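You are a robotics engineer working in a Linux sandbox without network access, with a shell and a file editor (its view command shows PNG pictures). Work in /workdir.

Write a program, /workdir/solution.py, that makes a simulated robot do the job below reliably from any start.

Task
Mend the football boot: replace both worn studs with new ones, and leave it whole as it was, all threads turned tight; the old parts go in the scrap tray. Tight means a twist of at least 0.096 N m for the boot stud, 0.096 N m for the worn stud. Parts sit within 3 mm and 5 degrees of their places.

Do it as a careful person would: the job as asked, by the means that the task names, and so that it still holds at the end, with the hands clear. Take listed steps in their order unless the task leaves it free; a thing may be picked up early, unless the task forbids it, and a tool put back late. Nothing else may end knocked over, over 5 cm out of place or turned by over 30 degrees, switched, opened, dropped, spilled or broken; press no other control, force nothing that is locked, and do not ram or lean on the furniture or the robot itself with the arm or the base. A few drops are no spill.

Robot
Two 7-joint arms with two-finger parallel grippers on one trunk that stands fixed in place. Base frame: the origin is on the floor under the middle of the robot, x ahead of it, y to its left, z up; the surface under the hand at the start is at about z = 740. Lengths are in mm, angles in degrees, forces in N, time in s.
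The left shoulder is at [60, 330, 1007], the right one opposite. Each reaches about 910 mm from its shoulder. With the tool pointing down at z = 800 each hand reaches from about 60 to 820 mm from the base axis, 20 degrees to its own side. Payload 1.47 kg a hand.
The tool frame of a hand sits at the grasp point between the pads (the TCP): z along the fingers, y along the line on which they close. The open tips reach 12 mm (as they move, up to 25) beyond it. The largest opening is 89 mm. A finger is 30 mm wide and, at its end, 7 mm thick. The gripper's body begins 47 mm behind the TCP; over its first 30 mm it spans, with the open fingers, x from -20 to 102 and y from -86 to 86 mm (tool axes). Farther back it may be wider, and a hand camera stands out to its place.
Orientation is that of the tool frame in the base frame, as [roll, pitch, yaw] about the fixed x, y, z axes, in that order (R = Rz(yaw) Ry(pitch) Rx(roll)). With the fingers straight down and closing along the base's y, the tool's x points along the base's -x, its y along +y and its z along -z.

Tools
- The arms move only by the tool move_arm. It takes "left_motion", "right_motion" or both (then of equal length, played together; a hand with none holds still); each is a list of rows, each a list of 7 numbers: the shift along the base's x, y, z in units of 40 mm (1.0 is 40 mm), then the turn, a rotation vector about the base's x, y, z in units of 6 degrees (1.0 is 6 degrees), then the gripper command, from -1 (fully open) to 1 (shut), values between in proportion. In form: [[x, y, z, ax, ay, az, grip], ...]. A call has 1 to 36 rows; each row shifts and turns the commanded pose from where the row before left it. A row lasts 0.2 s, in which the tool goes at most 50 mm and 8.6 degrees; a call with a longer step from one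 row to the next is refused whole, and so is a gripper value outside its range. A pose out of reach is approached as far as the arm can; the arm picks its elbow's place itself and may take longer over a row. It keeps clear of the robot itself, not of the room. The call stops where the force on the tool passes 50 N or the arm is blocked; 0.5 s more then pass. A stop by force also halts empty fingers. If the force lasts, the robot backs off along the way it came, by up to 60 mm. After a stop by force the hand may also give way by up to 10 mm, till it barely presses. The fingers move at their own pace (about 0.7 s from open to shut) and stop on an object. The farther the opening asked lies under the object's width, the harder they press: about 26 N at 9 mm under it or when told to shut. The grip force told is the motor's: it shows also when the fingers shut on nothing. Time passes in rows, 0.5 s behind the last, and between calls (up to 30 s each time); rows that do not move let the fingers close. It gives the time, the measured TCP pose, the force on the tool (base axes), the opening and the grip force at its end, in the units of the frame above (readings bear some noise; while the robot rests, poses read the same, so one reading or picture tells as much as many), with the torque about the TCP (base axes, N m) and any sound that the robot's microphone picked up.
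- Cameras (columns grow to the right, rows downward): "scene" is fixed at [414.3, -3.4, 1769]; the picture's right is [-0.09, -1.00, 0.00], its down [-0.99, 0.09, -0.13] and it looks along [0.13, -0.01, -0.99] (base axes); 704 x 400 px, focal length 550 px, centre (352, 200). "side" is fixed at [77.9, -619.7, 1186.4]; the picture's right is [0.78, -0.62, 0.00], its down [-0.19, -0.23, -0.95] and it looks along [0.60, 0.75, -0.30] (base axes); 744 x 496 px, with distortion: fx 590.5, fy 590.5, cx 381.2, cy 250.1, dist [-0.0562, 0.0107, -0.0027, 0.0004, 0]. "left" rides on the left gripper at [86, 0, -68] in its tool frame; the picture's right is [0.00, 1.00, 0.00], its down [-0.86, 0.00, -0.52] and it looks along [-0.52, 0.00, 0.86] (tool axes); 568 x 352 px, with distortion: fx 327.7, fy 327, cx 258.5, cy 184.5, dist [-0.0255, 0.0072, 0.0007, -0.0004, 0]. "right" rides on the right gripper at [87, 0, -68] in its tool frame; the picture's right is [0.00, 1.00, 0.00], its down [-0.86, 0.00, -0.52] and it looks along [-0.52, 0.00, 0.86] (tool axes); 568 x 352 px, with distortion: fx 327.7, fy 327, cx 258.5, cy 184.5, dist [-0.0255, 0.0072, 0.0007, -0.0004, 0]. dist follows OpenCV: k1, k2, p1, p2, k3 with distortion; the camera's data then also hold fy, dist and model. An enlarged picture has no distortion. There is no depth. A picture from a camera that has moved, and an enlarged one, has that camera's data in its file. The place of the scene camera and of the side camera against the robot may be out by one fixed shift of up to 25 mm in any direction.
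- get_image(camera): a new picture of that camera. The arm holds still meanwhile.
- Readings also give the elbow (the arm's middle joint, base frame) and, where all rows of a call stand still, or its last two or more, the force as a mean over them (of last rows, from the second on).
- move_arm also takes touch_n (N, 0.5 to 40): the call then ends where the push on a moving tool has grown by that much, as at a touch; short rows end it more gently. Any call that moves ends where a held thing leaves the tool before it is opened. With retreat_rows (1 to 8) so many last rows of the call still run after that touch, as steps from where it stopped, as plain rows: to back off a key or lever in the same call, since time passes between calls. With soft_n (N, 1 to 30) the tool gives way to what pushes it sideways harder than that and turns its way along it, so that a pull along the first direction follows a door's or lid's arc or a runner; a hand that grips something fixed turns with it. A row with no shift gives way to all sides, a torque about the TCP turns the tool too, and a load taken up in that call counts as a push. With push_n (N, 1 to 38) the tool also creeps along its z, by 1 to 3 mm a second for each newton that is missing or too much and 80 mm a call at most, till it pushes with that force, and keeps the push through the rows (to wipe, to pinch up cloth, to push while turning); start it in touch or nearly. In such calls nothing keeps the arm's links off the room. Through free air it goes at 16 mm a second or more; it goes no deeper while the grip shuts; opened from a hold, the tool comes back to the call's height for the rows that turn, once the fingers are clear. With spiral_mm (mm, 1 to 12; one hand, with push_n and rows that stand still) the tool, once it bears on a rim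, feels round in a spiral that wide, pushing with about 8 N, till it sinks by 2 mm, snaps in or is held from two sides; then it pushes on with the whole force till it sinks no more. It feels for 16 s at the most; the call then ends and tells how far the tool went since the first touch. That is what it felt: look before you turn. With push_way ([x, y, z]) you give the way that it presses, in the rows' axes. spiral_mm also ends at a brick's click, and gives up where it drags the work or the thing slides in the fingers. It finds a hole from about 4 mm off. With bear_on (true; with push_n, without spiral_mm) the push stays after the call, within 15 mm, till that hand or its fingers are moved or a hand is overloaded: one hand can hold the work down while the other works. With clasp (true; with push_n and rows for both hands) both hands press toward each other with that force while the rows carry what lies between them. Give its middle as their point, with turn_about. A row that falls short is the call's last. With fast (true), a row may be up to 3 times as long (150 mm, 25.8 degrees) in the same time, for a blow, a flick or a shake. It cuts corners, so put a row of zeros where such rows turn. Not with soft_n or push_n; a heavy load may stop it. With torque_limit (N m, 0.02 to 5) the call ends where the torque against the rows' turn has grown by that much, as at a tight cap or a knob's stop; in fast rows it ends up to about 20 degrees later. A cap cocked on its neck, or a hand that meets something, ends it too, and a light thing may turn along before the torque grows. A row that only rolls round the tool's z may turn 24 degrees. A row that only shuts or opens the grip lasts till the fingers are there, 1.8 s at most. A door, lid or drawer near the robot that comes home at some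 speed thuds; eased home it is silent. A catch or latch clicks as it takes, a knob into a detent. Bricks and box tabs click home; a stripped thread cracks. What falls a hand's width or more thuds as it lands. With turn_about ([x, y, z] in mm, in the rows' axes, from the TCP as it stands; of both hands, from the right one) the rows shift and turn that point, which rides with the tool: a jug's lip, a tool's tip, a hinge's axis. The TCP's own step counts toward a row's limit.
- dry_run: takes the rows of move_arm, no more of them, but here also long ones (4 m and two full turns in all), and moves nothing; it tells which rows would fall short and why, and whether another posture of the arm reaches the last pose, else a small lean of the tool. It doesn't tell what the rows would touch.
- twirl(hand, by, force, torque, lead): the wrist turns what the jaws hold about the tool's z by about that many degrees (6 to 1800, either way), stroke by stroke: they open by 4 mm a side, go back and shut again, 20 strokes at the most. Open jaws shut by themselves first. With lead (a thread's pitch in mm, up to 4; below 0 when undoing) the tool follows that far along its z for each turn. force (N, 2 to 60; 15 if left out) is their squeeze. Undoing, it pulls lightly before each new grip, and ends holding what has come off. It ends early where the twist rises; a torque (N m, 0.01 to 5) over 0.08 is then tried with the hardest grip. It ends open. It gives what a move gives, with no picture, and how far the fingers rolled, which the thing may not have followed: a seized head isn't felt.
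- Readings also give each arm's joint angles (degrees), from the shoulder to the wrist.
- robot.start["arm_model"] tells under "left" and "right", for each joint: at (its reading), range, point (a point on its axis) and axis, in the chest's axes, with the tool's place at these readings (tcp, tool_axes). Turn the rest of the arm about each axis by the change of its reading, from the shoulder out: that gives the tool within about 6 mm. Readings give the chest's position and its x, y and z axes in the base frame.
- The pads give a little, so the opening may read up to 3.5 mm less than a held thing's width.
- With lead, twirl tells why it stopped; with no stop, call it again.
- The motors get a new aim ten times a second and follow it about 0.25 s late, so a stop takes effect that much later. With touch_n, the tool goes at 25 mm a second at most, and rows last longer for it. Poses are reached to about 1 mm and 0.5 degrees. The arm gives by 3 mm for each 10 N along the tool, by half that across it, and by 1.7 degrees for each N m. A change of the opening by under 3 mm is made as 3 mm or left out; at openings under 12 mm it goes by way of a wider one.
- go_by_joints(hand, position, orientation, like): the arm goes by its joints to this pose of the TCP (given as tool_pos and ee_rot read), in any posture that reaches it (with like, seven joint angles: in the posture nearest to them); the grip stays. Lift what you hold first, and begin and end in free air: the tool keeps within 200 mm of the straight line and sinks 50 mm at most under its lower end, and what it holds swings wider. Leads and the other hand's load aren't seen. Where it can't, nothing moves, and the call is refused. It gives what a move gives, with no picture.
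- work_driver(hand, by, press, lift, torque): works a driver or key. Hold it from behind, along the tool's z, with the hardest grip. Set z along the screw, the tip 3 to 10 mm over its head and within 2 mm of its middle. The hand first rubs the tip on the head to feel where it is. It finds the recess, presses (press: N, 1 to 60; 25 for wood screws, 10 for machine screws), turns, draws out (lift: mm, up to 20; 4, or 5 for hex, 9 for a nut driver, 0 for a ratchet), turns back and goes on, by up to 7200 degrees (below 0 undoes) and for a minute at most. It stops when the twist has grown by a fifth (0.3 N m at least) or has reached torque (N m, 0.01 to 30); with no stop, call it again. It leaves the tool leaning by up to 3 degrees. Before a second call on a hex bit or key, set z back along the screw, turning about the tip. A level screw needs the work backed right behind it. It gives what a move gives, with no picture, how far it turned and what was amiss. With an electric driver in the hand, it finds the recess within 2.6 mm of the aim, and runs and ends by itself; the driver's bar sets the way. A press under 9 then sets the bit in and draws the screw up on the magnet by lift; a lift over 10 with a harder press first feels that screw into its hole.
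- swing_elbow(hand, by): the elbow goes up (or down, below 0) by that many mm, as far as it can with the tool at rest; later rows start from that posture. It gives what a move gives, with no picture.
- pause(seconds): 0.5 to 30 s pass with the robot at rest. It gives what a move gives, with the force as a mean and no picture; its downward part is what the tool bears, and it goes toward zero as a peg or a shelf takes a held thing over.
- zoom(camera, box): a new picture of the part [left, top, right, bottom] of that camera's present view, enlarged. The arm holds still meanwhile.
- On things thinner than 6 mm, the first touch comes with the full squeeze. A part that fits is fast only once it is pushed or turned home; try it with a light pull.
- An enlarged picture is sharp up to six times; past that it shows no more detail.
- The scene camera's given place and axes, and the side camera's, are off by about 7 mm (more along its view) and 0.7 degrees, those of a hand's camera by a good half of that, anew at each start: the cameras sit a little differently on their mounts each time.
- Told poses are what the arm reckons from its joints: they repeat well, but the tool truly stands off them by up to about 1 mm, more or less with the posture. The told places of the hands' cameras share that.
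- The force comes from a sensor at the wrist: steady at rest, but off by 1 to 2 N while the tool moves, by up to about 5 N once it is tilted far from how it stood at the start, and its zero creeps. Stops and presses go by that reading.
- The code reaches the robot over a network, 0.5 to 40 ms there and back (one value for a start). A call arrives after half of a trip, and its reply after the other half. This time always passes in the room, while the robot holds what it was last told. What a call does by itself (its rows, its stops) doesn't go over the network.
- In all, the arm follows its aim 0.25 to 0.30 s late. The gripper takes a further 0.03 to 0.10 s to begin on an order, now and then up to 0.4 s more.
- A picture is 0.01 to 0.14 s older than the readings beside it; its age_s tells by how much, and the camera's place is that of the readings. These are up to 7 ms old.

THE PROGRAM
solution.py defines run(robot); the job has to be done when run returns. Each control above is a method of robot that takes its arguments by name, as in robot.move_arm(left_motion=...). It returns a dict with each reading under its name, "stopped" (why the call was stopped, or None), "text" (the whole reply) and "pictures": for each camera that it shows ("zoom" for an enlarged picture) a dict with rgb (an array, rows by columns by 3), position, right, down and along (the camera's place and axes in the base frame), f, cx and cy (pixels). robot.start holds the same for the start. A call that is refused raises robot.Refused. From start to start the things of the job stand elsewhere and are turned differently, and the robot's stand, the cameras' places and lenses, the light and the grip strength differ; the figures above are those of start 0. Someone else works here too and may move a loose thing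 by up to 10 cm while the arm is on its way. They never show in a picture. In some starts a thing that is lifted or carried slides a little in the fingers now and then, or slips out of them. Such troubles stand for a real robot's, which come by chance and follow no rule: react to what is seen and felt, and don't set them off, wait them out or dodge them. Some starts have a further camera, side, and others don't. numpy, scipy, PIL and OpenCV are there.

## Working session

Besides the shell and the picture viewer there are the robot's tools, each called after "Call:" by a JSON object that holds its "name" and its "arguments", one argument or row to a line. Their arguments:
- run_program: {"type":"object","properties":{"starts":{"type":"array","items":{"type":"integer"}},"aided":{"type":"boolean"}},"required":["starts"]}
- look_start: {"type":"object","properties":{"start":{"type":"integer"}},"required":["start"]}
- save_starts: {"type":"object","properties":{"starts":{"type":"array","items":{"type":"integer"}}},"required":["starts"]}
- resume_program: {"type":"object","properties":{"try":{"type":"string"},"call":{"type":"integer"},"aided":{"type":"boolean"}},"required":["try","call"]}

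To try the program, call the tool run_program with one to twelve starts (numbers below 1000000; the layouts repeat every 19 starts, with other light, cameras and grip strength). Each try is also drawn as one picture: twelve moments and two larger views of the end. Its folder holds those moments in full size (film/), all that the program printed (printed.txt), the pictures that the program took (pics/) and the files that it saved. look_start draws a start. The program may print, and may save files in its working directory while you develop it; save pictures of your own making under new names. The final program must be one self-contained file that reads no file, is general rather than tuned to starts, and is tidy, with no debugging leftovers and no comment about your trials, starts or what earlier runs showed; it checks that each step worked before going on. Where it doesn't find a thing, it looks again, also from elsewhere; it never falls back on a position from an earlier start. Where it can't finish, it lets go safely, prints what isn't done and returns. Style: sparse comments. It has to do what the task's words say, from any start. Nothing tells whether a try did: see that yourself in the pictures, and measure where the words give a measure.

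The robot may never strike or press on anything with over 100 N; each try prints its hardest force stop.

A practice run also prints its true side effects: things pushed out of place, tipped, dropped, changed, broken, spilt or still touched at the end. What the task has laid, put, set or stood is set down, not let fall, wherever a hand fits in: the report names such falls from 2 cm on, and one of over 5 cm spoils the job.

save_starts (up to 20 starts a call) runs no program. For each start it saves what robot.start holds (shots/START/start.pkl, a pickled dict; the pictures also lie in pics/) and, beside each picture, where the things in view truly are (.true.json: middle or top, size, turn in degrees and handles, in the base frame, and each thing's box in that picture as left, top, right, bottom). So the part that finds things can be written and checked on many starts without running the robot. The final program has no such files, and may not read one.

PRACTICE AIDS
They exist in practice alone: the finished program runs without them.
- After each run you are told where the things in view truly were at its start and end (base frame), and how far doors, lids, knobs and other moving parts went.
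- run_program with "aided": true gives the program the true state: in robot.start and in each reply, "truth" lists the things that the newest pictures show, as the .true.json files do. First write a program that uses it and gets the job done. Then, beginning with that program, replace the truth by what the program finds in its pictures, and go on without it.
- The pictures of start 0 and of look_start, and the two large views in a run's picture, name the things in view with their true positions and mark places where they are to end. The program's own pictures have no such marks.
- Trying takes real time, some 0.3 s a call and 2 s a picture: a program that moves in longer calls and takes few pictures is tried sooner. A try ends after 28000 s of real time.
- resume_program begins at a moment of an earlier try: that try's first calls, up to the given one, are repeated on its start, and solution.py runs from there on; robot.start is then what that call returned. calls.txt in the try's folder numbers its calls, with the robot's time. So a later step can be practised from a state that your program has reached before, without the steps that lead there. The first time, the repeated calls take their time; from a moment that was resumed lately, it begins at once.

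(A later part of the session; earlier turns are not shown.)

```bash
cd /workdir && cat src/p1.py src/p2.py src/p2b.py src/p3.py
```

```text
"""Replace the two worn studs of a football boot. Lengths are in mm, angles in degrees."""
import copy
import itertools
from contextlib import suppress
from dataclasses import dataclass, field
from functools import cached_property

import cv2
import numpy as np
from scipy.spatial.transform import Rotation

UP = np.array([0.0, 0.0, 1.0])
TOOL_DOWN = np.diag([-1.0, 1.0, -1.0])

TABLE_Z = 740.0
SOLE_Z = TABLE_Z + 146
SEAT_Z = TABLE_Z + 152.4
PLATE_Z = TABLE_Z + 11
BLOCK_Z = TABLE_Z + 18
TRAY_FLOOR_Z = TABLE_Z + 4
TRAY_RIM_Z = TABLE_Z + 25

SOLE_OUTLINE = np.array([(1, -133), (18, -131), (32, -118), (42, -95), (47, -58), (42, -18), (31, 21), (32, 84),
                         (28, 112), (14, 132), (-10, 132), (-23, 120), (-30, 98), (-36, 32), (-44, -23), (-44, -51),
                         (-37, -89), (-26, -116), (-14, -130)])
SOCKETS = np.array([(-21.5, 97), (21.5, 97), (-31, -28), (31, -28), (-24, -84), (32, -84)])
TRAY_HALF = np.array([60, 50])
BLOCK_HALF = np.array([60, 30])
CARD_HALF_WIDTH = 212
CARD_LEAN = 30

SHANK = 4.8
HEX_HEIGHT = 8.0
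PITCH = 0.8
FULL_GAP = 88.9
FINGER_TIP = 25.0
FINGER_HALF = 15.0


class Setback(Exception):
    """A step did not go as planned; the scene has to be looked at anew."""


# ---------------------------------------------------------------- geometry

def turn(rotvec):
    return Rotation.from_rotvec(np.radians(rotvec)).as_matrix()


def spin(angle):
    return turn(np.multiply.outer(angle, UP))


def rotvec_of(matrix):
    return np.degrees(Rotation.from_matrix(matrix).as_rotvec())


def square_up(axes):
    return Rotation.from_matrix(np.array(axes, float).T).as_matrix()


def unit(v):
    return v / np.maximum(np.linalg.norm(v, axis=-1, keepdims=True), 1e-9)


def distance(a, b):
    return float(np.linalg.norm(np.subtract(a, b)))


def heading(v):
    return np.degrees(np.arctan2(v[1], v[0]))


def angle_between(a, b):
    return np.degrees(np.arccos(np.clip(unit(a) @ unit(b), -1, 1)))


def swing(a, b):
    """The shortest rotation vector that takes direction a to direction b."""
    return unit(np.cross(a, b)) * angle_between(a, b)


def at_height(p, z):
    return np.array([p[0], p[1], z], float)


@dataclass(eq=False)
class Pose:
    p: np.ndarray
    R: np.ndarray

    def __matmul__(self, other):
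        if isinstance(other, Pose):
            return Pose(self.p + self.R @ other.p, self.R @ other.R)
        return np.asarray(other, float) @ self.R.T + self.p

    @property
    def inverse(self):
        return Pose(-self.R.T @ self.p, self.R.T)

    @property
    def axis(self):
        return self.R[:, 2]

    @property
    def is_level(self):
        return self.axis[2] > -0.5

    def moved(self, shift):
        return Pose(self.p + shift, self.R)

    def turned(self, rotvec, about):
        return Pose(about + turn(rotvec) @ (self.p - about), turn(rotvec) @ self.R)

    def angle_to(self, other):
        return np.linalg.norm(rotvec_of(other.R @ self.R.T))


# ---------------------------------------------------------------- pictures and edge fitting

class View:
    """An undistorted picture and the camera's pose (x right, y down, z along)."""

    def __init__(self, picture, camera, wood=0.0):
        self.rgb = np.asarray(picture["rgb"])
        self.camera = camera
        self.wood = wood
        self.f = picture["f"]
        self.centre = np.array([picture["cx"], picture["cy"]]) - 0.5
        self.clear = np.ones(self.rgb.shape[:2], np.uint8)
        self._edges = {}

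    def without(self, points):
        """The same view, with the part that a convex thing covers marked as hidden."""
        view = copy.copy(self)
        view.clear = cv2.fillConvexPoly(self.clear.copy(), cv2.convexHull(self.project(points).astype(np.int32)), 0)
        return view

    def project(self, points):
        local = self.camera.inverse @ points
        return self.centre + self.f * local[..., :2] / np.maximum(local[..., 2:], 1.0)

    def on_plane(self, pixels, z):
        flat = (np.asarray(pixels, float) - self.centre) / self.f
        rays = np.concatenate([flat, np.ones_like(flat[..., :1])], -1) @ self.camera.R.T
        return self.camera.p + rays * (z - self.camera.p[2]) / np.minimum(rays[..., 2:], -0.05)

    def scale_at(self, point):
        return self.f / max((self.camera.inverse @ point)[2], 1.0)

    @cached_property
    def tint(self):
        """Redness, blueness and lightness, as logarithms of ratios to the table's wood."""
        logs = log_colour(self.rgb) - self.wood
        return logs[..., 0] - logs[..., 1], logs[..., 2] - logs[..., 1], logs.mean(2)

    def edges(self, blur):
        if blur not in self._edges:
            self._edges[blur] = cv2.GaussianBlur(self.edges(0), (0, 0), blur) if blur else edge_field(self.rgb)
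        return self._edges[blur]


def camera_of(picture):
    return Pose(np.array(picture["position"], float), square_up([picture[k] for k in ("right", "down", "along")]))


def wood_colour(rgb):
    return np.median(log_colour(rgb).reshape(-1, 3), 0)


def log_colour(rgb):
    return np.log(cv2.GaussianBlur(rgb.astype(np.float32), (0, 0), 0.8) + 8)


def edge_field(rgb, floor=0.008):
    """Per pixel the doubled angle of the colour gradient as a vector, of length 1 on any clear edge."""
    smooth = np.log(cv2.GaussianBlur(rgb.astype(np.float32), (0, 0), 1.2) + 30)
    gx, gy = (cv2.Sobel(smooth, cv2.CV_32F, *d, scale=1 / 8) for d in ((1, 0), (0, 1)))
    xx, yy, xy = (gx * gx).mean(2), (gy * gy).mean(2), (gx * gy).mean(2)
    return np.dstack([xx - yy, 2 * xy]) / (xx + yy + floor ** 2)[..., None]


def sample(image, pixels):
    flat = np.asarray(pixels, np.float32)
    return cv2.remap(np.asarray(image, np.float32), flat.reshape(-1, flat.shape[-2], 2), None, cv2.INTER_LINEAR)


def edge_weights(runs):
    """What edge_field shows on image edges with these directions, times their lengths."""
    dx, dy = runs[..., 0], runs[..., 1]
    length = np.hypot(dx, dy) + 1e-9
    return np.stack([dy * dy - dx * dx, -2 * dx * dy], -1) / length[..., None], length


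def edge_match(view, points, runs, blur):
    """Mean agreement (up to 1) of the picture with each set of short model edges."""
    pixels = view.project(points)
    weights, length = edge_weights(view.project(points + runs) - pixels)
    return (sample(view.edges(blur), pixels) * weights).sum((-1, -2)) / length.sum(-1)


def ring(sides, radius):
    return spin(np.arange(sides) * 360 / sides)[:, :2, 0] * radius


def rectangle(half):
    return np.array([(1, 1), (-1, 1), (-1, -1), (1, -1)]) * half


def rounded(half, radius):
    corners = ring(12, radius) @ spin(-15)[:2, :2]
    return corners + np.sign(corners) * (half - radius)


class Shape:
    """The edges of a stack of convex solids, each (outline, lower z, upper z, taper, has a crisp top)."""

    def __init__(self, *solids):
        self.solids, rows = [], []
        for outline, z0, z1, taper, crisp in solids:
            sides = len(outline)
            low, high = np.c_[outline, np.full(sides, z0)], np.c_[outline * taper, np.full(sides, z1)]
            faces = unit(np.cross(np.roll(low, -1, 0) - low, high - low))
            self.solids.append((np.vstack([faces, UP, -UP]), np.r_[(faces * low).sum(1), z1, -z0]))
            for k in range(sides):
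                for a, b, other, sharp in ((low[k], high[k], faces[k - 1], sides <= 6),
                                           (low[k], low[(k + 1) % sides], -UP, True),
                                           (high[k], high[(k + 1) % sides], UP, crisp)):
                    count = min(int(np.ceil(np.linalg.norm(b - a) / 1.5)), 30)
                    rows += [(a + (b - a) * (i + 0.5) / count, (b - a) / count, faces[k], other, sharp)
                             for i in range(count)]
        self.points, self.runs, self.face_a, self.face_b, self.sharp = map(np.array, zip(*rows))

    def visible(self, eye):
        """Points and runs of the edges that show from eye, in the shape's own frame."""
        rays = unit(eye - self.points)
        a, b = (rays * self.face_a).sum(1) > 0, (rays * self.face_b).sum(1) > 0
        shows = np.where(self.sharp, a | b, a ^ b)
        for normals, offsets in self.solids:
            closing = rays @ normals.T
            reach = (offsets - 0.15 - self.points @ normals.T) / np.where(closing == 0, 1e-9, closing)
            enters = np.where(closing < 0, reach, 0).max(1)
            shows &= enters >= np.where(closing >= 0, reach, np.inf).min(1)
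        return self.points[shows], self.runs[shows]


def stud_shape(height, taper):
    """The origin is on the face that bears on the boot; z points to the tip, x to a corner of the hexagon."""
    return Shape((ring(12, 2.4), -SHANK, 0, 1, False), (ring(6, 9.8), 0, HEX_HEIGHT, 1, True),
                 (ring(18, 8.2), HEX_HEIGHT, height, taper, False))


NEW_STUD = stud_shape(17.3, 0.68)
WORN_STUD = stud_shape(12.0, 0.865)
SOCKET = Shape((ring(30, 10.4), SOLE_Z - SEAT_Z, 0, 1, True), (ring(20, 4.4), 0, 0.1, 1, True),
               (ring(20, 3.55), 0, 0.1, 1, True))
BLOCK = Shape((rectangle(BLOCK_HALF), TABLE_Z, BLOCK_Z, 1, True),
              *((rectangle([2.8, 2.8]) + [x, 0], BLOCK_Z, BLOCK_Z + 0.1, 1, True) for x in (-30, 30)))
TRAY = Shape((rounded(TRAY_HALF, 11), TABLE_Z, TRAY_RIM_Z - 1, 1, False))


def climb(score, spread, rounds=18, count=160):
    """Cross-entropy search around zero; score(samples, mean, progress) rates a batch."""
    random = np.random.default_rng(0)
    mean, factor = np.zeros(len(spread)), np.diag(spread).astype(float)
    for i in range(rounds):
        samples = mean + random.standard_normal((count, len(factor))) @ factor
        best = samples[np.argsort(-score(samples, mean, i / rounds))[:count // 8]]
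        factor = np.vstack([0.6 * factor, 0.8 * (best - mean) / np.sqrt(len(best))])
        factor = np.linalg.qr(factor, mode="r")
        mean = best.mean(0)
    return mean


def refine(views, shape, guess, shift=(1.2, 1.2, 0.6), twist=(2, 2, 5), grain=0.15):
    """Fit a shape near guess, given the spreads of its pose in the views' axes. Returns the pose and the match."""
    spread = np.r_[shift, twist]
    middle = shape.points.mean(0)
    pivot = guess @ middle

    def poses(samples):
        R = turn(samples[:, 3:]) @ guess.R
        return pivot + samples[:, :3] - R @ middle, R

    def match(samples, mean, blur):
        p, R = poses(np.vstack([samples, mean]))
        back = R[:-1].transpose(0, 2, 1)
        total = 0
        for view in views:
            points, runs = shape.visible(Pose(p[-1], R[-1]).inverse @ view.camera.p)
            pixels = max(1, round(blur * view.scale_at(pivot)))
            total = total + edge_match(view, points @ back + p[:-1, None], runs @ back, pixels)
        return total / len(views)

    def score(samples, mean, progress):
        blur = grain * (4 if progress < 0.25 else 2 if progress < 0.5 else 1)
        return match(samples, mean, blur) - 0.002 * ((samples / spread) ** 2).sum(1)

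    best = climb(score, spread)
    p, R = poses(best[None])
    return Pose(p[0], R[0]), float(match(best[None], best, grain)[0])


def stamp_match(field, pixels, weights):
    """For every pixel, the agreement of an edge field with edges at these offsets from it."""
    size = int(np.abs(pixels).max()) + 2
    kernel = np.zeros((2 * size + 1, 2 * size + 1, 2), np.float32)
    cols, rows = (np.round(pixels).astype(int) + size).T
    np.add.at(kernel, (rows, cols), weights)
    return sum(cv2.filter2D(field[..., c], -1, kernel[..., c], borderType=cv2.BORDER_CONSTANT) for c in (0, 1))


def search(view, shape, near, stances, radius, twist=(2, 2, 5)):
    """The best fits of a shape along the line of sight to near, given its stances: orientations and heights."""
    scale = view.scale_at(near)
    shrink = min(1.0, 2.5 / scale)
    edges = cv2.resize(view.edges(max(1, round(0.5 * scale))), None, fx=shrink, fy=shrink,
                       interpolation=cv2.INTER_AREA)
    rows, cols = np.indices(edges.shape[:2])
    target, middle, found = view.project(near), shape.points.mean(0), []
    outside = np.hypot(cols / shrink - target[0], rows / shrink - target[1]) > radius * scale
    for R, z in stances:
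        offset = R @ middle
        guess = Pose(view.on_plane(target, z + offset[2]) - offset, R)
        points, runs = shape.visible(guess.inverse @ view.camera.p)
        pixels = view.project(guess @ points)
        weights, length = edge_weights(view.project(guess @ (points + runs)) - pixels)
        match = stamp_match(edges, (pixels - target) * shrink, weights / length.sum()) - outside
        pixel = (np.array(np.unravel_index(match.argmax(), match.shape))[::-1] + 0.5) / shrink - 0.5
        found.append((match.max(), Pose(view.on_plane(pixel, z + offset[2]) - offset, R)))
    picks = []
    for _, pose in sorted(found, key=lambda entry: -entry[0]):
        if len(picks) < 5 and all(angle_between(pose.axis, other.axis) > 12 or abs(pose.p[2] - other.p[2]) > 1
                                  for other in picks):
            picks.append(pose)
    return sorted((refine([view], shape, pose, twist=twist) for pose in picks), key=lambda fit: -fit[1])


def find_mouth(view, near):
    pose, match = search(view, SOCKET, near, [(np.eye(3), SEAT_Z)], 16, (0.1, 0.1, 0.1))[0]
    return pose.p, match


def upright_stances(*heights):
    return [(spin(roll), z) for z in heights for roll in range(0, 60, 10)]


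def resting_stances(shape, floor):
    """The ways in which a loose stud rests on a level surface: on either end, on a flat, or tipped either way."""
    stances = upright_stances(floor + SHANK, *([floor] if floor == BLOCK_Z else []))
    stances += [(spin(roll) @ turn([180, 0, 0]), floor + shape.points[:, 2].max() + 0.6) for roll in range(0, 60, 10)]
    for tilt, roll, rise in ((38, 0, 5.25), (90, 0, 8.5), (106, 0, 10.4), (112.5, 30, 12.1)):
        stances += [(spin(yaw) @ turn([0, tilt, 0]) @ spin(roll), floor + rise) for yaw in range(0, 360, 10)]
    return stances


# The outline of an open finger as its camera sees it, in the tool's frame.
FINGER_OUTLINE = np.array([(14.8, 51.5, 0), (14.8, 51.5, 11.3), (14.8, 44.3, 11.3), (-15, 44.3, 11.3),
                           (-15, 44.45, -10)])


def fit_mount(view):
    """The true pose of a hand camera on its tool, from a view (posed in tool axes) of the open fingers."""
    grey = view.rgb.astype(np.float32).mean(2)
    dark, light = np.percentile(grey, [5, 50])
    backdrop = np.clip((grey - dark) / (light - dark) * 2.5 - 0.6, 0, 1).astype(np.float32)
    outlines = FINGER_OUTLINE, (FINGER_OUTLINE * [1, -1, 1])[::-1]
    runs = np.vstack([np.diff(line, axis=0) for line in outlines])
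    starts = np.vstack([line[:-1] for line in outlines])
    points = np.vstack([starts + runs * t for t in np.linspace(0.3, 0.7, 7)])
    runs = unit(np.tile(runs, (7, 1)))
    normals = unit(view.project(points + runs) - view.project(points))[:, ::-1] * [-1, 1]
    spread = np.array([3.5, 3.5, 3.5, 0.25, 0.25, 0.25])
    middle = np.array(grey.shape[::-1]) / 2
    soft = {blur: cv2.GaussianBlur(backdrop, (0, 0), blur) for blur in (12, 5, 2)}

    def contrast(samples, blur):
        pixels = view.project(points @ turn(samples[:, 3:]).transpose(0, 2, 1) + samples[:, None, :3])
        steps = sample(soft[blur], pixels + normals * blur) - sample(soft[blur], pixels - normals * blur)
        in_picture = (np.abs(pixels.mean(0) - middle) < middle - 2 * blur - 4).all(1)
        return (steps * in_picture).sum(1) / max(in_picture.sum(), len(points) / 2)

    def score(samples, _, progress):
        blur = 12 if progress < 0.2 else 5 if progress < 0.4 else 2
        return contrast(samples, blur) - 0.002 * ((samples / spread) ** 2).sum(1)

    best = climb(score, spread, rounds=30, count=300)
    return Pose(best[:3], turn(best[3:])).inverse @ view.camera, float(contrast(best[None], 2)[0])


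# ---------------------------------------------------------------- finding things by colour

def green(red, blue, light):
    return np.clip((-red - 0.55) / 0.15, -1, 1)


def scarlet(red, blue, light):
    return np.clip((red - 0.45) / 0.1, -1, 1)


def orange(red, blue, light):
    return np.clip(red / 0.08, -1, 1) * (np.abs(red) < 0.25) * (blue < 0.1)


def paper(red, blue, light):
    return 1.0 * ((blue > 0.12) & (light > -0.25)) - ((np.abs(red) < 0.15) & (np.abs(blue) < 0.08))


def silver(red, blue, light):
    return (blue > 0.1) & (light > -0.65) & (red > -0.45) & (red < 0.1)


def brown(red, blue, light):
    return (red > 0.05) & (red < 0.4) & (blue < -0.08) & (light < -0.5)


def find_outline(views, colour, outline, z, yaws, least):
    """The pose of a level patch of this colour and outline at height z, or None."""
    centre, yaw = np.array([600.0, 0.0]), 0
    extent = np.linalg.norm(outline, axis=1).max() + 16
    marks = [colour(*view.tint) * view.clear for view in views]
    for step, half, turns in ((4, (360, 620), yaws), (1, (extent + 10,) * 2, np.arange(-4, 4.1))):
        xs, ys = (c + np.arange(-h, h + 1, step) for c, h in zip(centre, half))
        grid = np.stack(np.broadcast_arrays(xs[None], ys[:, None], z), -1)
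        pixels = [view.project(grid) for view in views]
        seen = sum(sample(view.clear, at) for view, at in zip(views, pixels))
        evidence = sum(sample(mark, at) for mark, at in zip(marks, pixels)) / np.maximum(seen, 1)
        size, found = int(extent / step), []
        for angle in yaw + np.asarray(turns):
            corners = np.round((outline @ spin(angle)[:2, :2].T / step + size) * 16).astype(np.int32)
            inside, border = np.zeros((2, 2 * size + 1, 2 * size + 1), np.uint8)
            cv2.fillPoly(inside, [corners], 1, shift=4)
            cv2.polylines(border, [corners], True, 1, 24 // step, shift=4)
            ring, inside = border > inside, inside if step > 1 else inside & border
            match = cv2.filter2D(evidence, -1, inside / inside.sum() - ring / ring.sum(),
                                 borderType=cv2.BORDER_CONSTANT)
            found.append((match.max(), angle, grid.reshape(-1, 3)[match.argmax(), :2]))
        score, yaw, centre = max(found, key=lambda entry: entry[0])
        if step > 1 and score < least:
            return None
    return Pose(at_height(centre, 0), spin(yaw))


def boot_hull(boot):
    return boot @ [(x, y, z) for x, y in SOLE_OUTLINE * 1.1 for z in (PLATE_Z + 30, SEAT_Z + 10)]


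def find_tray(views):
    return find_outline(views, scarlet, rectangle(TRAY_HALF + 3), TABLE_Z + 15, range(0, 180, 6), 1.0)


def find_block(views):
    return find_outline(views, orange, rectangle(BLOCK_HALF + 3), TABLE_Z + 9, range(0, 180, 6), 0.3)


def find_boot(views):
    return find_outline(views, green, SOLE_OUTLINE, SOLE_Z, range(0, 360, 6), 1.0)


def find_card(view, boot):
    """The pose of the lower edge of the card that leans behind the boot, or None."""
    def border(margin):
        half = CARD_HALF_WIDTH + margin
        points = [(0, y, -margin) for y in np.linspace(-half, half, 30)]
        points += [(0, y, z) for y in (-half, half) for z in np.linspace(10, 130, 15)]
        return points @ turn([0, CARD_LEAN, 0]).T

    def score(samples, margin):
        origins = at_height(boot.p, TABLE_Z) + samples[:, None] * [1, 1, 0]
        inner, outer = (border(m) @ spin(samples[:, 2]).transpose(0, 2, 1) + origins for m in (-margin, margin))
        return (sample(mark, view.project(inner)) - sample(mark, view.project(outer))).mean(1)

    mark = cv2.GaussianBlur(np.float32(paper(*view.tint)), (0, 0), 1)
    grid = np.array(list(itertools.product(range(80, 280, 10), range(-200, 201, 10), range(-24, 25, 4))), float)
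    rough = grid[score(grid, 14).argmax()]
    best = rough + climb(lambda samples, *_: score(rough + samples, 6), (8, 8, 3))
    if score(best[None], 8)[0] < 0.6:
        return None
    return Pose(at_height(boot.p, TABLE_Z) + best * [1, 1, 0], spin(best[2]))


def find_specks(view, colour, z):
    """Pixels at which a stud-sized speck of this colour shows, the likeliest first."""
    xs, ys = np.arange(200, 1000, 2.0), np.arange(-650, 650, 2.0)
    pixels = view.project(np.stack(np.broadcast_arrays(xs[None], ys[:, None], z), -1))
    marks = sample(colour(*view.tint) * view.clear, pixels)
    speck = cv2.GaussianBlur(marks, (0, 0), 2) - 2 * cv2.GaussianBlur(marks, (0, 0), 7)
    peaks = (speck > 0.06) & (speck == cv2.dilate(speck, np.ones((11, 11))))
    return pixels[peaks][np.argsort(-speck[peaks])]


def share_of(view, colour, point, radius=6):
    """The share of a disc around a point that has this colour."""
    steps = np.linspace(-1, 1, 9)
    disc = np.array([(x, y) for x in steps for y in steps if np.hypot(x, y) <= 1])
    return float(sample(colour(*view.tint) > 0, view.project(point) + disc * radius * view.scale_at(point)).mean())
```

```bash
cd /workdir && cat src/p4.py src/p5.py src/p6.py
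```

```text
# ---------------------------------------------------------------- what stands where

@dataclass(eq=False)
class Stud:
    shape: Shape
    pose: Pose
    views: list = field(default_factory=list)

    @property
    def middle(self):
        return self.pose @ (UP * HEX_HEIGHT / 2)

    def fit_in(self, view, radius):
        """The best fit near this place in another view, for the same stance."""
        centre = self.pose @ self.shape.points.mean(0)
        return search(view, self.shape, centre, [(self.pose.R, self.pose.p[2])], radius)[0]


@dataclass
class Box:
    frame: Pose
    half: tuple
    low: float
    high: float
    rounding: float = 0.0

    def gaps(self, points):
        """Signed distances sideways and upright."""
        x, y, z = self.frame.R.T @ (points - self.frame.p).T
        long, wide = np.subtract(self.half, self.rounding)
        return past_corner(abs(x) - long, abs(y) - wide) - self.rounding, np.maximum(self.low - z, z - self.high)


def past_corner(a, b):
    """The signed distance from a right-angled corner, given those from its two sides."""
    return np.sqrt(np.maximum(a, 0) ** 2 + np.maximum(b, 0) ** 2) + np.minimum(np.maximum(a, b), 0)


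def part(frame, x, y, *size):
    return Box(frame @ Pose(np.array([x, y, 0.0]), np.eye(3)), *size)


@dataclass
class Scene:
    boot: Pose = None
    tray: Pose = None
    block: Pose = None
    card: Pose = None
    fitted: dict = field(default_factory=dict)
    loose: list = field(default_factory=list)
    scrap: list = field(default_factory=list)
    failed_grasps: list = field(default_factory=list)

    def socket(self, k):
        return self.boot @ [*SOCKETS[k], SEAT_Z]

    def floors(self):
        """The things with a level top that a stud can rest on."""
        boxes = [Box(Pose(np.zeros(3), np.eye(3)), (2000, 2000), 0, TABLE_Z)]
        if self.boot:
            boxes += [part(self.boot, 0, 6.5, (60, 129), TABLE_Z, PLATE_Z, 18),
                      part(self.boot, 1, -56, (50, 85), SOLE_Z - 40, SOLE_Z, 44),
                      part(self.boot, -1, 10, (42, 70), SOLE_Z - 92, SOLE_Z, 25),
                      part(self.boot, 0, 80, (38, 57), PLATE_Z, SOLE_Z, 30)]
        if self.block:
            boxes.append(Box(self.block, BLOCK_HALF, TABLE_Z, BLOCK_Z))
        if self.tray:
            boxes.append(Box(self.tray, TRAY_HALF, TABLE_Z, TRAY_FLOOR_Z))
        return boxes

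    def fixtures(self):
        boxes = self.floors()
        if self.boot:
            boxes += [part(self.boot, x, y, (10.5, 10.5), SOLE_Z, SEAT_Z, 10.5) for x, y in SOCKETS]
        if self.tray:
            long, wide = TRAY_HALF
            for side in (-1, 1):
                boxes += [part(self.tray, side * (long - 3), 0, (5, wide), TABLE_Z, TRAY_RIM_Z),
                          part(self.tray, 0, side * (wide - 3), (long, 5), TABLE_Z, TRAY_RIM_Z)]
        if self.card:
            leaning = self.card @ Pose(np.zeros(3), turn([0, CARD_LEAN, 0]))
            boxes.append(part(leaning, 96, 0, (100, CARD_HALF_WIDTH + 10), 0, 320))
        return boxes

    def obstacles(self, without=None):
        boxes = self.fixtures()
        for stud in [*self.fitted.values(), *self.loose, *self.scrap]:
            if stud and (without is None or distance(stud.middle, without) > 15):
                boxes.append(Box(stud.pose, (10, 10), -SHANK, 18.5, 10))
        return boxes

    def floor_under(self, point):
        return max(box.high for box in self.fixtures()
                   if box.frame.axis[2] > 0.99 and box.high < max(point[2], TABLE_Z + 1) and box.gaps(point)[0] < 0)

    def in_tray(self, point):
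        return bool((np.abs(self.tray.inverse @ point)[:2] < TRAY_HALF - 4).all())

    def in_work_area(self, point):
        return distance(point[:2], self.boot.p[:2]) < 480

    def failures_near(self, tool):
        return sum(distance(tool.p, other.p) < 15 and tool.angle_to(other) < 14 for other in self.failed_grasps)

    def resting_places(self, view, pixel):
        """Where a stud that shows at this pixel may be: (point, floor) for each surface in plain sight there."""
        places, fixtures = {}, self.fixtures()
        for floor in self.floors():
            point = view.on_plane(pixel, floor.high + 9)
            if (floor.gaps(point)[0] < -3 and clearance(point, self.obstacles()) > 3
                    and clearance(sight_line(point, view.camera.p), fixtures) > -2):
                places[floor.high] = point
        return [(point, z) for z, point in places.items()]


def clearance(points, boxes):
    return min(past_corner(*box.gaps(points)).min() for box in boxes)


def sight_line(point, eye):
    return point + unit(eye - point) * np.arange(12, 260, 3)[:, None]


def surface_points(x, y, z, step):
    """Points on the faces of a box, given by its ranges."""
    axes = [np.linspace(a, b, int(np.ceil(abs(b - a) / step)) + 1) for a, b in (x, y, z)]
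    grid = np.stack(np.meshgrid(*axes, indexing="ij"), -1)
    shell = np.ones(grid.shape[:3], bool)
    shell[1:-1, 1:-1, 1:-1] = False
    return grid[shell]


HAND_BODY = np.vstack([surface_points(*box, 16) for box in (
    ((-13, 13), (-63, 63), (-75, -36)), ((-26, 26), (-50, 50), (-80, -45)), ((-38, 38), (-50, 50), (-150, -80)),
    ((-55, -32), (-17, 17), (-120, -80)), ((35, 90), (-10, 10), (-135, -90)), ((74, 110), (-20, 20), (-104, -64)),
    ((-45, 45), (-45, 45), (-290, -150)))])
FINGER = np.vstack([surface_points((-FINGER_HALF, FINGER_HALF), (0, 7), (15, FINGER_TIP), 4),
                    surface_points((-FINGER_HALF, FINGER_HALF), (0, 13), (-13, 12), 7),
                    surface_points((-13, 13), (4, 26), (-36, -15), 9)])


def hand_points(*gaps):
    fingers = np.vstack([FINGER + [0, gap / 2, 0] for gap in gaps])
    return np.vstack([HAND_BODY, fingers, fingers * [1, -1, 1]])


# ---------------------------------------------------------------- arms and hands

class Arm:
    """Kinematics of one arm. Postures keep the third joint at zero, which holds the elbow up and inboard."""

    def __init__(self, model, chest):
        self.rest, self.limits = np.array(model["at"]), np.array(model["range"])
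        self.points, self.axes = chest @ model["point"], unit(np.array(model["axis"]) @ chest.R.T)
        self.tool = chest @ Pose(np.array(model["tcp"]), square_up(model["tool_axes"]))

    def outward(self, point):
        return unit(at_height(point - self.points[0], 0))

    def forward(self, joints):
        frame, points, axes = Pose(np.zeros(3), np.eye(3)), [], []
        for point, axis, R in zip(self.points, self.axes, turn(self.axes * (joints - self.rest)[:, None])):
            points.append(frame @ point)
            axes.append(frame.R @ axis)
            frame = frame @ Pose(point - R @ point, R)
        return frame @ self.tool, np.array(points), np.array(axes)

    def solve(self, goal):
        """Joint angles for a tool pose, the limits aside; None if it is out of reach."""
        outward = self.outward(goal @ [0, 0, -250])
        lean = np.degrees(np.arctan2(goal.axis @ outward, -goal.axis[2]))
        bend = (25, 0, 125, 180, 70) if goal.is_level else (0, 0, 110, 0, max(70 - 1.4 * lean, 25))
        joints = np.array([heading(outward) * np.sign(self.axes[0, 2]), *bend, 0])
        tool, _, axes = self.forward(joints)
        joints[6] = rotvec_of(turn(swing(goal.axis, tool.axis)) @ goal.R @ tool.R.T) @ axes[6]
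        misses = [np.inf] * 4
        while len(misses) < 34:
            tool, points, axes = self.forward(joints)
            error = np.r_[goal.p - tool.p, 300 * np.radians(rotvec_of(goal.R @ tool.R.T))]
            misses.append(np.linalg.norm(error))
            if misses[-1] < 0.3:
                return (joints + 180) % 360 - 180
            if misses[-1] > 0.9 * misses[-4]:
                break
            jacobian = np.vstack([np.cross(axes, tool.p - points).T, 300 * axes.T]) * [1, 1, 0, 1, 1, 1, 1]
            step = np.linalg.solve(jacobian.T @ jacobian + 100 * np.eye(7), jacobian.T @ error)
            joints = joints + np.degrees(step) * min(1, 0.4 / np.abs(step).max())
        return None

    def allows(self, joints):
        """Within the limits, and with the wrist bent well away from straight."""
        return (joints is not None and joints[5] > 12
                and (joints > self.limits[:, 0] + 5).all() and (joints < self.limits[:, 1] - 5).all())

    def within_reach(self, pose, most=12):
        """The pose, leant about the fingertips as little as the arm's length demands; None if that is too much."""
        outward = self.outward(pose.p)
        for lean in range(most + 1):
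            leant = pose.turned(np.cross(outward, UP) * lean, pose @ [0, 0, FINGER_TIP])
            if self.solve(leant.moved(outward * 6)) is not None:
                return leant
        return None

    def drawn_back(self, pose, z):
        """The pose drawn back to at least this height, and then set upright."""
        way = UP if pose.is_level else -pose.axis
        raised = pose.moved(way * max(0, z - pose.p[2]) / way[2])
        lean = swing(pose.axis, -UP)
        upright = raised.turned(lean, raised.p).moved(at_height(pose.axis, 0) * -75)
        return self.within_reach(raised), self.within_reach(upright if np.linalg.norm(lean) > 13 else raised)


def looking_down(x, y, z, yaw):
    """The tool pointing down, with its camera looking toward the given heading."""
    return Pose(np.array([x, y, z], float), spin(yaw) @ TOOL_DOWN)


class Hand:
    def __init__(self, robot, side):
        start = robot.start
        self.robot, self.side = robot, side
        self.sign = 1 if side == "left" else -1
        chest = Pose(np.array(start["chest position"]), square_up(start["chest axes"]))
        self.arm = Arm(start["arm_model"][side], chest)
        self.note(start)
        self.aim, self.grip, self.wood = self.pose, -1.0, 0.0
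        self.held = self.taken_at = None
        self.lens = start["pictures"][side]
        self.mount = self.pose.inverse @ camera_of(self.lens)

    def own_side(self, x, y, z, yaw):
        """A pose looking down, given for the left hand and mirrored for the right."""
        return looking_down(x, y * self.sign, z, yaw * self.sign)

    def note(self, reply):
        rot = Rotation.from_euler("xyz", reply[f"{self.side}_ee_rot"], degrees=True)
        self.pose = Pose(np.array(reply[f"{self.side}_tool_pos"], float), rot.as_matrix())
        self.joints = np.array(reply[f"{self.side}_joint angles"], float)
        self.gap = reply[f"{self.side}_finger_gap"]
        self.lift_force = reply[f"{self.side}_contact_force"][2]
        self.rolled = reply.get("fingers rolled", 0)

    def call(self, control, **arguments):
        """Run a control of the robot; returns why it stopped early, or an empty string."""
        try:
            reply = getattr(self.robot, control)(**arguments)
        except self.robot.Refused as refusal:
            self.aim = self.pose
            raise Setback(f"{control} was refused: {refusal}") from None
        self.note(reply)
        stopped = reply["stopped"] or ""
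        if stopped or control == "twirl" or distance(self.aim.p, self.pose.p) > 1.5 or self.aim.angle_to(self.pose) > 1:
            self.aim = self.pose
        if self.held and self.gap < 9:
            self.held = None
            self.open_to(30)
            raise Setback(f"a stud slipped from the {self.side} hand")
        return stopped

    def play(self, row, count=1, **options):
        rows = [[*map(float, row), float(self.grip)]] * count
        return self.call("move_arm", **{f"{self.side}_motion": rows}, **options)

    def move(self, goal, speed=120, **options):
        """Go straight to a pose; returns why the move stopped early, or an empty string."""
        shift, twist = goal.p - self.aim.p, rotvec_of(goal.R @ self.aim.R.T)
        count = int(np.ceil(max(np.linalg.norm(shift) / (speed * 0.2), np.linalg.norm(twist) / 6, 1)))
        for done in range(0, count, 36):
            rows = min(36, count - done)
            self.aim = self.aim.turned(twist * rows / count, self.aim.p).moved(shift * rows / count)
            stopped = self.play(np.r_[shift / 40, twist / 6] / count, rows, **options)
            if stopped:
                return stopped
        return ""

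    def go(self, goal, speed=120, **options):
        if distance(goal.p, self.aim.p) > 0.8 or goal.angle_to(self.aim) > 0.4:
            stopped = self.move(goal, speed, **options)
            if stopped or distance(goal.p, self.pose.p) > 8:
                raise Setback(f"the {self.side} hand did not arrive: {stopped or 'it fell short'}")

    def open_to(self, gap):
        self.held, self.grip = None, max(-1, 1 - 2 * gap / FULL_GAP)
        self.play(np.zeros(6))

    def shut(self):
        self.grip = 1
        self.play(np.zeros(6))

    def outline(self):
        points = hand_points(self.gap)
        return np.vstack([points, self.held.pose @ self.held.shape.points[::4]]) if self.held else points

    def room(self, joints, points, boxes):
        """The clearance of the hand and the wrist in a posture."""
        tool, centres, _ = self.arm.forward(joints)
        return min(clearance(tool @ points, boxes), clearance(centres[5], boxes) - 50)

    def route(self, goal, boxes):
        """A free way to the goal: straight moves out, postures to cross by, and straight moves in."""
        points = self.outline()
        for z, (back, up) in itertools.product((TABLE_Z + 90, SOLE_Z + 110, SOLE_Z + 170),
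                                               ((0, 0), (0, 50), (110, 0), (110, 70))):
            out, back_in = (self.arm.drawn_back(pose, max(z, SOLE_Z + 110) if pose.is_level else z)
                            for pose in (self.pose, goal))
            if not all(out + back_in):
                continue
            stops = [(pose, self.arm.solve(pose)) for pose in (out[1], back_in[1])]
            stops[0][1][6] += 360 * round((self.joints[6] - stops[0][1][6]) / 360) * (not self.pose.is_level)
            needed = min(15, min(clearance(pose @ points, boxes) for pose in out + back_in) - 1)
            if back or up:
                halfway = self.arm.forward((stops[0][1] + stops[1][1]) / 2)[0]
                halfway = halfway.moved(UP * up - self.arm.outward(halfway.p) * back)
                stops.insert(1, (halfway, self.arm.solve(halfway)))
            if (needed > 3 and all(self.arm.allows(joints) for _, joints in stops[1:])
                    and all(self.is_free(a, b, points, boxes, needed) for (_, a), (_, b) in zip(stops, stops[1:]))):
                return out, stops[1:], back_in[0]
        raise Setback(f"the {self.side} hand has no free way")

    def is_free(self, a, b, points, boxes, needed):
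        path = np.linspace(a, b, int(np.abs(b - a)[:6].max() / 2 + abs(b - a)[6] / 8) + 3)
        track = np.array([self.arm.forward(q)[0].p for q in path])
        swerve = np.linalg.norm(track - np.linspace(track[0], track[-1], len(track)), axis=1).max()
        return (swerve < 170 and track[:, 2].min() > min(track[0, 2], track[-1, 2]) - 35
                and all(self.room(q, points, boxes) > needed for q in path))

    def travel(self, goal, scene):
        if goal is None:
            raise Setback(f"the {self.side} hand does not reach that far")
        if distance(goal.p, self.pose.p) < (110 if goal.is_level else 15) and goal.angle_to(self.pose) < 20:
            return self.go(goal)
        out, stops, above = self.route(goal, scene.obstacles())
        for pose in out:
            self.go(pose)
        for pose, joints in stops:
            self.aim = pose
            stopped = self.call("go_by_joints", hand=self.side, position=pose.p.tolist(), like=joints.tolist(),
                                orientation=Rotation.from_matrix(pose.R).as_euler("xyz", degrees=True).tolist())
            if stopped:
                raise Setback(f"the {self.side} hand did not arrive: {stopped}")
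        self.go(above)
        self.go(goal, 80)

    def snap(self, point=None, size=0):
        """A view from the hand's camera: all of it, or enlarged so that it spans size around a point."""
        camera = self.pose @ self.mount
        middle = half = np.array(self.lens["rgb"].shape[1::-1]) / 2
        if point is not None:
            wide = View(self.lens, camera)
            half = middle * np.clip(size / 2 * wide.scale_at(point) / middle[1], 1 / 6, 1)
            middle = np.clip(wide.project(point), half, 2 * middle - half)
        box = [int(round(v)) for v in (*(middle - half), *(middle + half))]
        view = View(self.robot.zoom(camera=self.side, box=box)["pictures"]["zoom"], camera, self.wood)
        for side in (-1, 1):
            view = view.without(self.pose @ ((FINGER + [0, self.gap / 2, 0]) * [1, side, 1]))
        return view

    def look_at_grip(self):
        """Measure how the stud sits between the fingers."""
        view = self.snap(self.pose @ self.held.middle, 50)
        view.camera = self.mount
        grip, shifts = self.held.pose, ((0, 0, 0), (-3, 0, 0), (3, 0, 0), (0, 0, 3), (0, 0, 6))
        guesses = [Pose(grip.p, grip.R @ spin(roll)).turned([0, tilt, 0], self.held.middle).moved(shift)
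                   for roll, tilt, shift in itertools.product((0, 30), (0, -12, 12), shifts)]
        pose, match = max((refine([view], self.held.shape, guess, (1.2, 0.3, 1.2), (1.5, 4, 1.5)) for guess in guesses),
                          key=lambda fit: fit[1])
        if match > 0.3:
            self.held.pose = pose


# ---------------------------------------------------------------- choosing grasps

HOVER = 28


@dataclass
class Grasp:
    tool: Pose
    gap: float
    cost: float
    fits: bool = False


def is_workable(hand, pose, points, boxes, needed):
    if pose is None or clearance(pose @ points, boxes) < needed:
        return False
    joints = hand.arm.solve(pose)
    return hand.arm.allows(joints) and hand.room(joints, points, boxes) >= needed


def standoff(hand, tool, lift=35):
    return hand.arm.within_reach(tool.moved(-tool.axis * lift))


def socket_lookouts(hand, tool):
    """Two poses near the one for setting a stud in, from which the camera sees the socket past either finger."""
    tilt = angle_between(tool.axis, -UP)
    above = tool.moved(UP * HOVER - at_height(tool.axis, 0) * np.interp(tilt, (50, 110), (40, 70)))
    aside = at_height(tool.R[:, 1], 0) * np.interp(tilt, (20, 90), (36, 70))
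    return [hand.arm.within_reach(above.moved(aside * side)) for side in (-1, 1)]


def lookouts_on(point, hands, scene, yaws, distances):
    """Hands and poses from which a point is in plain sight, looking toward these headings from these distances."""
    boxes = scene.obstacles(without=point)
    for yaw, ahead, hand in itertools.product(yaws, distances, hands):
        pose = hand.arm.within_reach(looking_down(*(point - spin(yaw)[:, 0] * ahead)[:2], SOLE_Z + 130, yaw))
        if (is_workable(hand, pose, hand_points(30), boxes, 25) and pose.p[0] > 330
                and -220 < pose.p[1] * hand.sign < 420 and abs(pose.p[1] - scene.boot.p[1]) < 470
                and clearance(sight_line(point, (pose @ hand.mount).p), boxes) > 6):
            yield hand, pose


def plan_insertion(hand, scene, grip, socket, spare=0.7):
    """The cost and tool pose for standing a stud, held at grip, on the mouth of a socket; None if there is no way."""
    if (grip.R.T @ [1, 0, 0])[2] < -0.45:
        return None
    mouth = socket + UP * SHANK
    boxes, points = scene.obstacles(without=mouth + UP * 4), hand_points(17, 30)
    sideways = np.cross(hand.arm.outward(mouth), UP)
    options = []
    for tilt, roll in itertools.product((0, -3, 3, -6, 6), range(0, 360, 15)):
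        tool = Pose(mouth, spin(roll)).turned(sideways * tilt, socket) @ grip.inverse
        aslant = angle_between(at_height(tool.axis, 0), hand.arm.outward(mouth))
        # A level tool points past the arm's plane, so that the wrist rolls up over it as it swings level.
        joints = hand.arm.solve(tool) if 17 < aslant < 50 or not tool.is_level else None
        if hand.arm.allows(joints):
            strain = abs(aslant - 28) / 30 if tool.is_level else abs(joints[4]) / 60 + abs(joints[6]) / 300
            options.append((0.4 * abs(tilt) + strain + min(tool.angle_to(hand.pose), 60) / 60, tool))
    for cost, tool in sorted(options, key=lambda option: option[0]):
        if (is_workable(hand, tool, points, boxes, spare) and is_workable(hand, tool.moved(UP * 8), points, boxes, 5)
                and hand.arm.solve(tool.moved(hand.arm.outward(mouth) * 8 + UP * 12)) is not None):
            a, b = socket_lookouts(hand, tool)
            if (is_workable(hand, a, points, boxes, 7) and is_workable(hand, b, points, boxes, 7)
                    and clearance(a.moved((b.p - a.p) / 2) @ points, boxes) > 5):
                return cost, tool
    return None


def closing_lines(stud):
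    """Ways to close on a stud: the line, the point to close on, the width there and an extra cost."""
    axis = stud.pose.axis
    if abs(axis[2]) > 0.93:
        # The fingers settle best on a stud where its corners show.
        return [(unit(at_height(stud.pose.R @ spin(a)[:, 0], 0)), stud.middle, 19.6 if a % 60 else 17, 2 * bool(a % 60))
                for a in range(0, 360, 15)]
    across = unit(np.cross(UP, axis))
    return [option for side in (-1, 1) for option in ((across * side, stud.middle, 19.6, 0),
                                                      (np.cross(across, UP) * side, stud.pose @ (UP * 6), 24, 4))]


def grasp_options(hand, scene, stud):
    floor, rise = scene.floor_under(stud.middle), stud.pose.axis[2]
    depths, least = ((4.5,), 2) if rise > 0.93 else ((7, 4.5), 3) if rise > 0.5 else ((7,), 3)
    for (closing, centre, width, extra), lean, offset in itertools.product(
            closing_lines(stud), (0, -3, 3, -6, 6, -9, 9, -12, 12, -18, 18, -26, 26, -36, 36, -48, 48),
            (0, -4, 4, -7, 7, -9, 9, -10, 10, -11, 11)):
        down = turn(closing * lean) @ -UP
        R = np.column_stack([np.cross(closing, down), closing, down])
        dip = FINGER_HALF * abs(R[2, 0]) + offset * R[2, 0]
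        room = (centre[2] - floor - 1.1 - dip) / -down[2]
        for depth in {min(depth, room) for depth in depths if room >= least}:
            tool = Pose(centre - R @ [offset, 0, FINGER_TIP - depth], R)
            cost = extra + abs(lean) / 15 + 0.3 * (depths[0] - depth) + 0.1 * abs(offset)
            cost += min(tool.angle_to(hand.pose), 120) / 120 + 2 * scene.failures_near(tool)
            yield Grasp(tool, width + 12, cost)
            yield Grasp(tool, width + 6, cost + 1)


def plan_grasp(hand, scene, stud, socket=None):
    """The best grasp on a stud; if a socket is given, grasps from which it can be set in there are preferred."""
    if distance(hand.arm.points[0], stud.middle) > 930:
        return None
    boxes, best, insertions = scene.obstacles(without=stud.middle), None, {}
    for grasp in sorted(grasp_options(hand, scene, stud), key=lambda option: option.cost):
        if best and grasp.cost > best.cost:
            break
        grip = grasp.tool.inverse @ stud.pose
        points = hand_points(grasp.gap - 6, grasp.gap)
        pad = grip.inverse @ (FINGER[FINGER[:, 2] > 10] * [1, 0, 1])
        overhang = -pad[:, 2].min()
        may_fit = socket is not None and overhang < 2.4 and abs(grip.axis[1]) < 0.3
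        if socket is not None and not may_fit and best and grasp.cost + 10 > best.cost:
            continue
        if not (is_workable(hand, grasp.tool, points, boxes, 0.8)
                and hand.arm.solve(grasp.tool.moved(hand.arm.outward(grasp.tool.p) * 6)) is not None
                and all(is_workable(hand, standoff(hand, grasp.tool, lift), points, boxes, 1.5)
                        for lift in (6, 35, 80, 130))):
            continue
        grasp.cost += 0.6 * max(0, 5 - clearance(grasp.tool.moved(-grasp.tool.axis * 5) @ points, boxes))
        if may_fit:
            key = tuple(np.round(np.r_[grip.p / 2, grip.axis * 20]))
            if key not in insertions:
                insertions[key] = plan_insertion(hand, scene, grip, socket, spare=2)
            grasp.fits = insertions[key] is not None
        if socket is not None:
            grasp.cost += insertions[key][0] if grasp.fits else 10
        if best is None or grasp.cost < best.cost:
            best = grasp
    return best


def plan_turning_grasp(hand, scene, stud):
    """A grasp along the axis of a stud on the boot, as nearly upright as the arm can make it."""
    boxes, options = scene.obstacles(without=stud.middle), []
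    for angle in range(0, 360, 60):
        upright = looking_down(*stud.pose.p + UP * (FINGER_TIP + 2.2), heading(stud.pose.R[:, 0]) + 90 + angle)
        tool = hand.arm.within_reach(upright, 5)
        if tool and all(is_workable(hand, pose, hand_points(30), boxes, 0.3) for pose in (tool, standoff(hand, tool))):
            cost = round(tool.angle_to(upright)) + 3 * scene.failures_near(tool)
            options.append(Grasp(tool, 29, cost + min(tool.angle_to(hand.pose), 120) / 150))
    return min(options, key=lambda grasp: grasp.cost, default=None)


def plan_set_down(hand, scene, spots, floor):
    """A tool pose that rests the held stud on one of the spots, leaning as it did when it was taken."""
    rest = hand.taken_at
    if (rest @ hand.held.pose).axis[2] < -0.8:
        # A stud that stood on its tip is leant so far that it comes to lie.
        rest = rest.turned(rest.R[:, 1] * 40, rest.p)
    stud, lowest = rest @ hand.held.pose, (rest @ hand.outline())[:, 2].min()
    boxes, points, options = scene.obstacles(), hand_points(hand.gap, hand.gap + 12), []
    for (rank, spot), yaw in itertools.product(enumerate(spots), range(0, 360, 20)):
        tool = rest.turned(UP * yaw, stud.p).moved(at_height(spot - stud.p, floor - lowest))
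        away = 1 - (spin(yaw) @ stud.axis)[1] * hand.sign
        options.append((rank + 0.8 * away + tool.angle_to(hand.pose) / 360, tool))
    for needed, (_, tool) in itertools.product((10, 4), sorted(options, key=lambda option: option[0])):
        if all(is_workable(hand, standoff(hand, tool, lift), points, boxes, needed) for lift in (16, 40, 90, 150)):
            return hand.arm.within_reach(tool)
    return None
```

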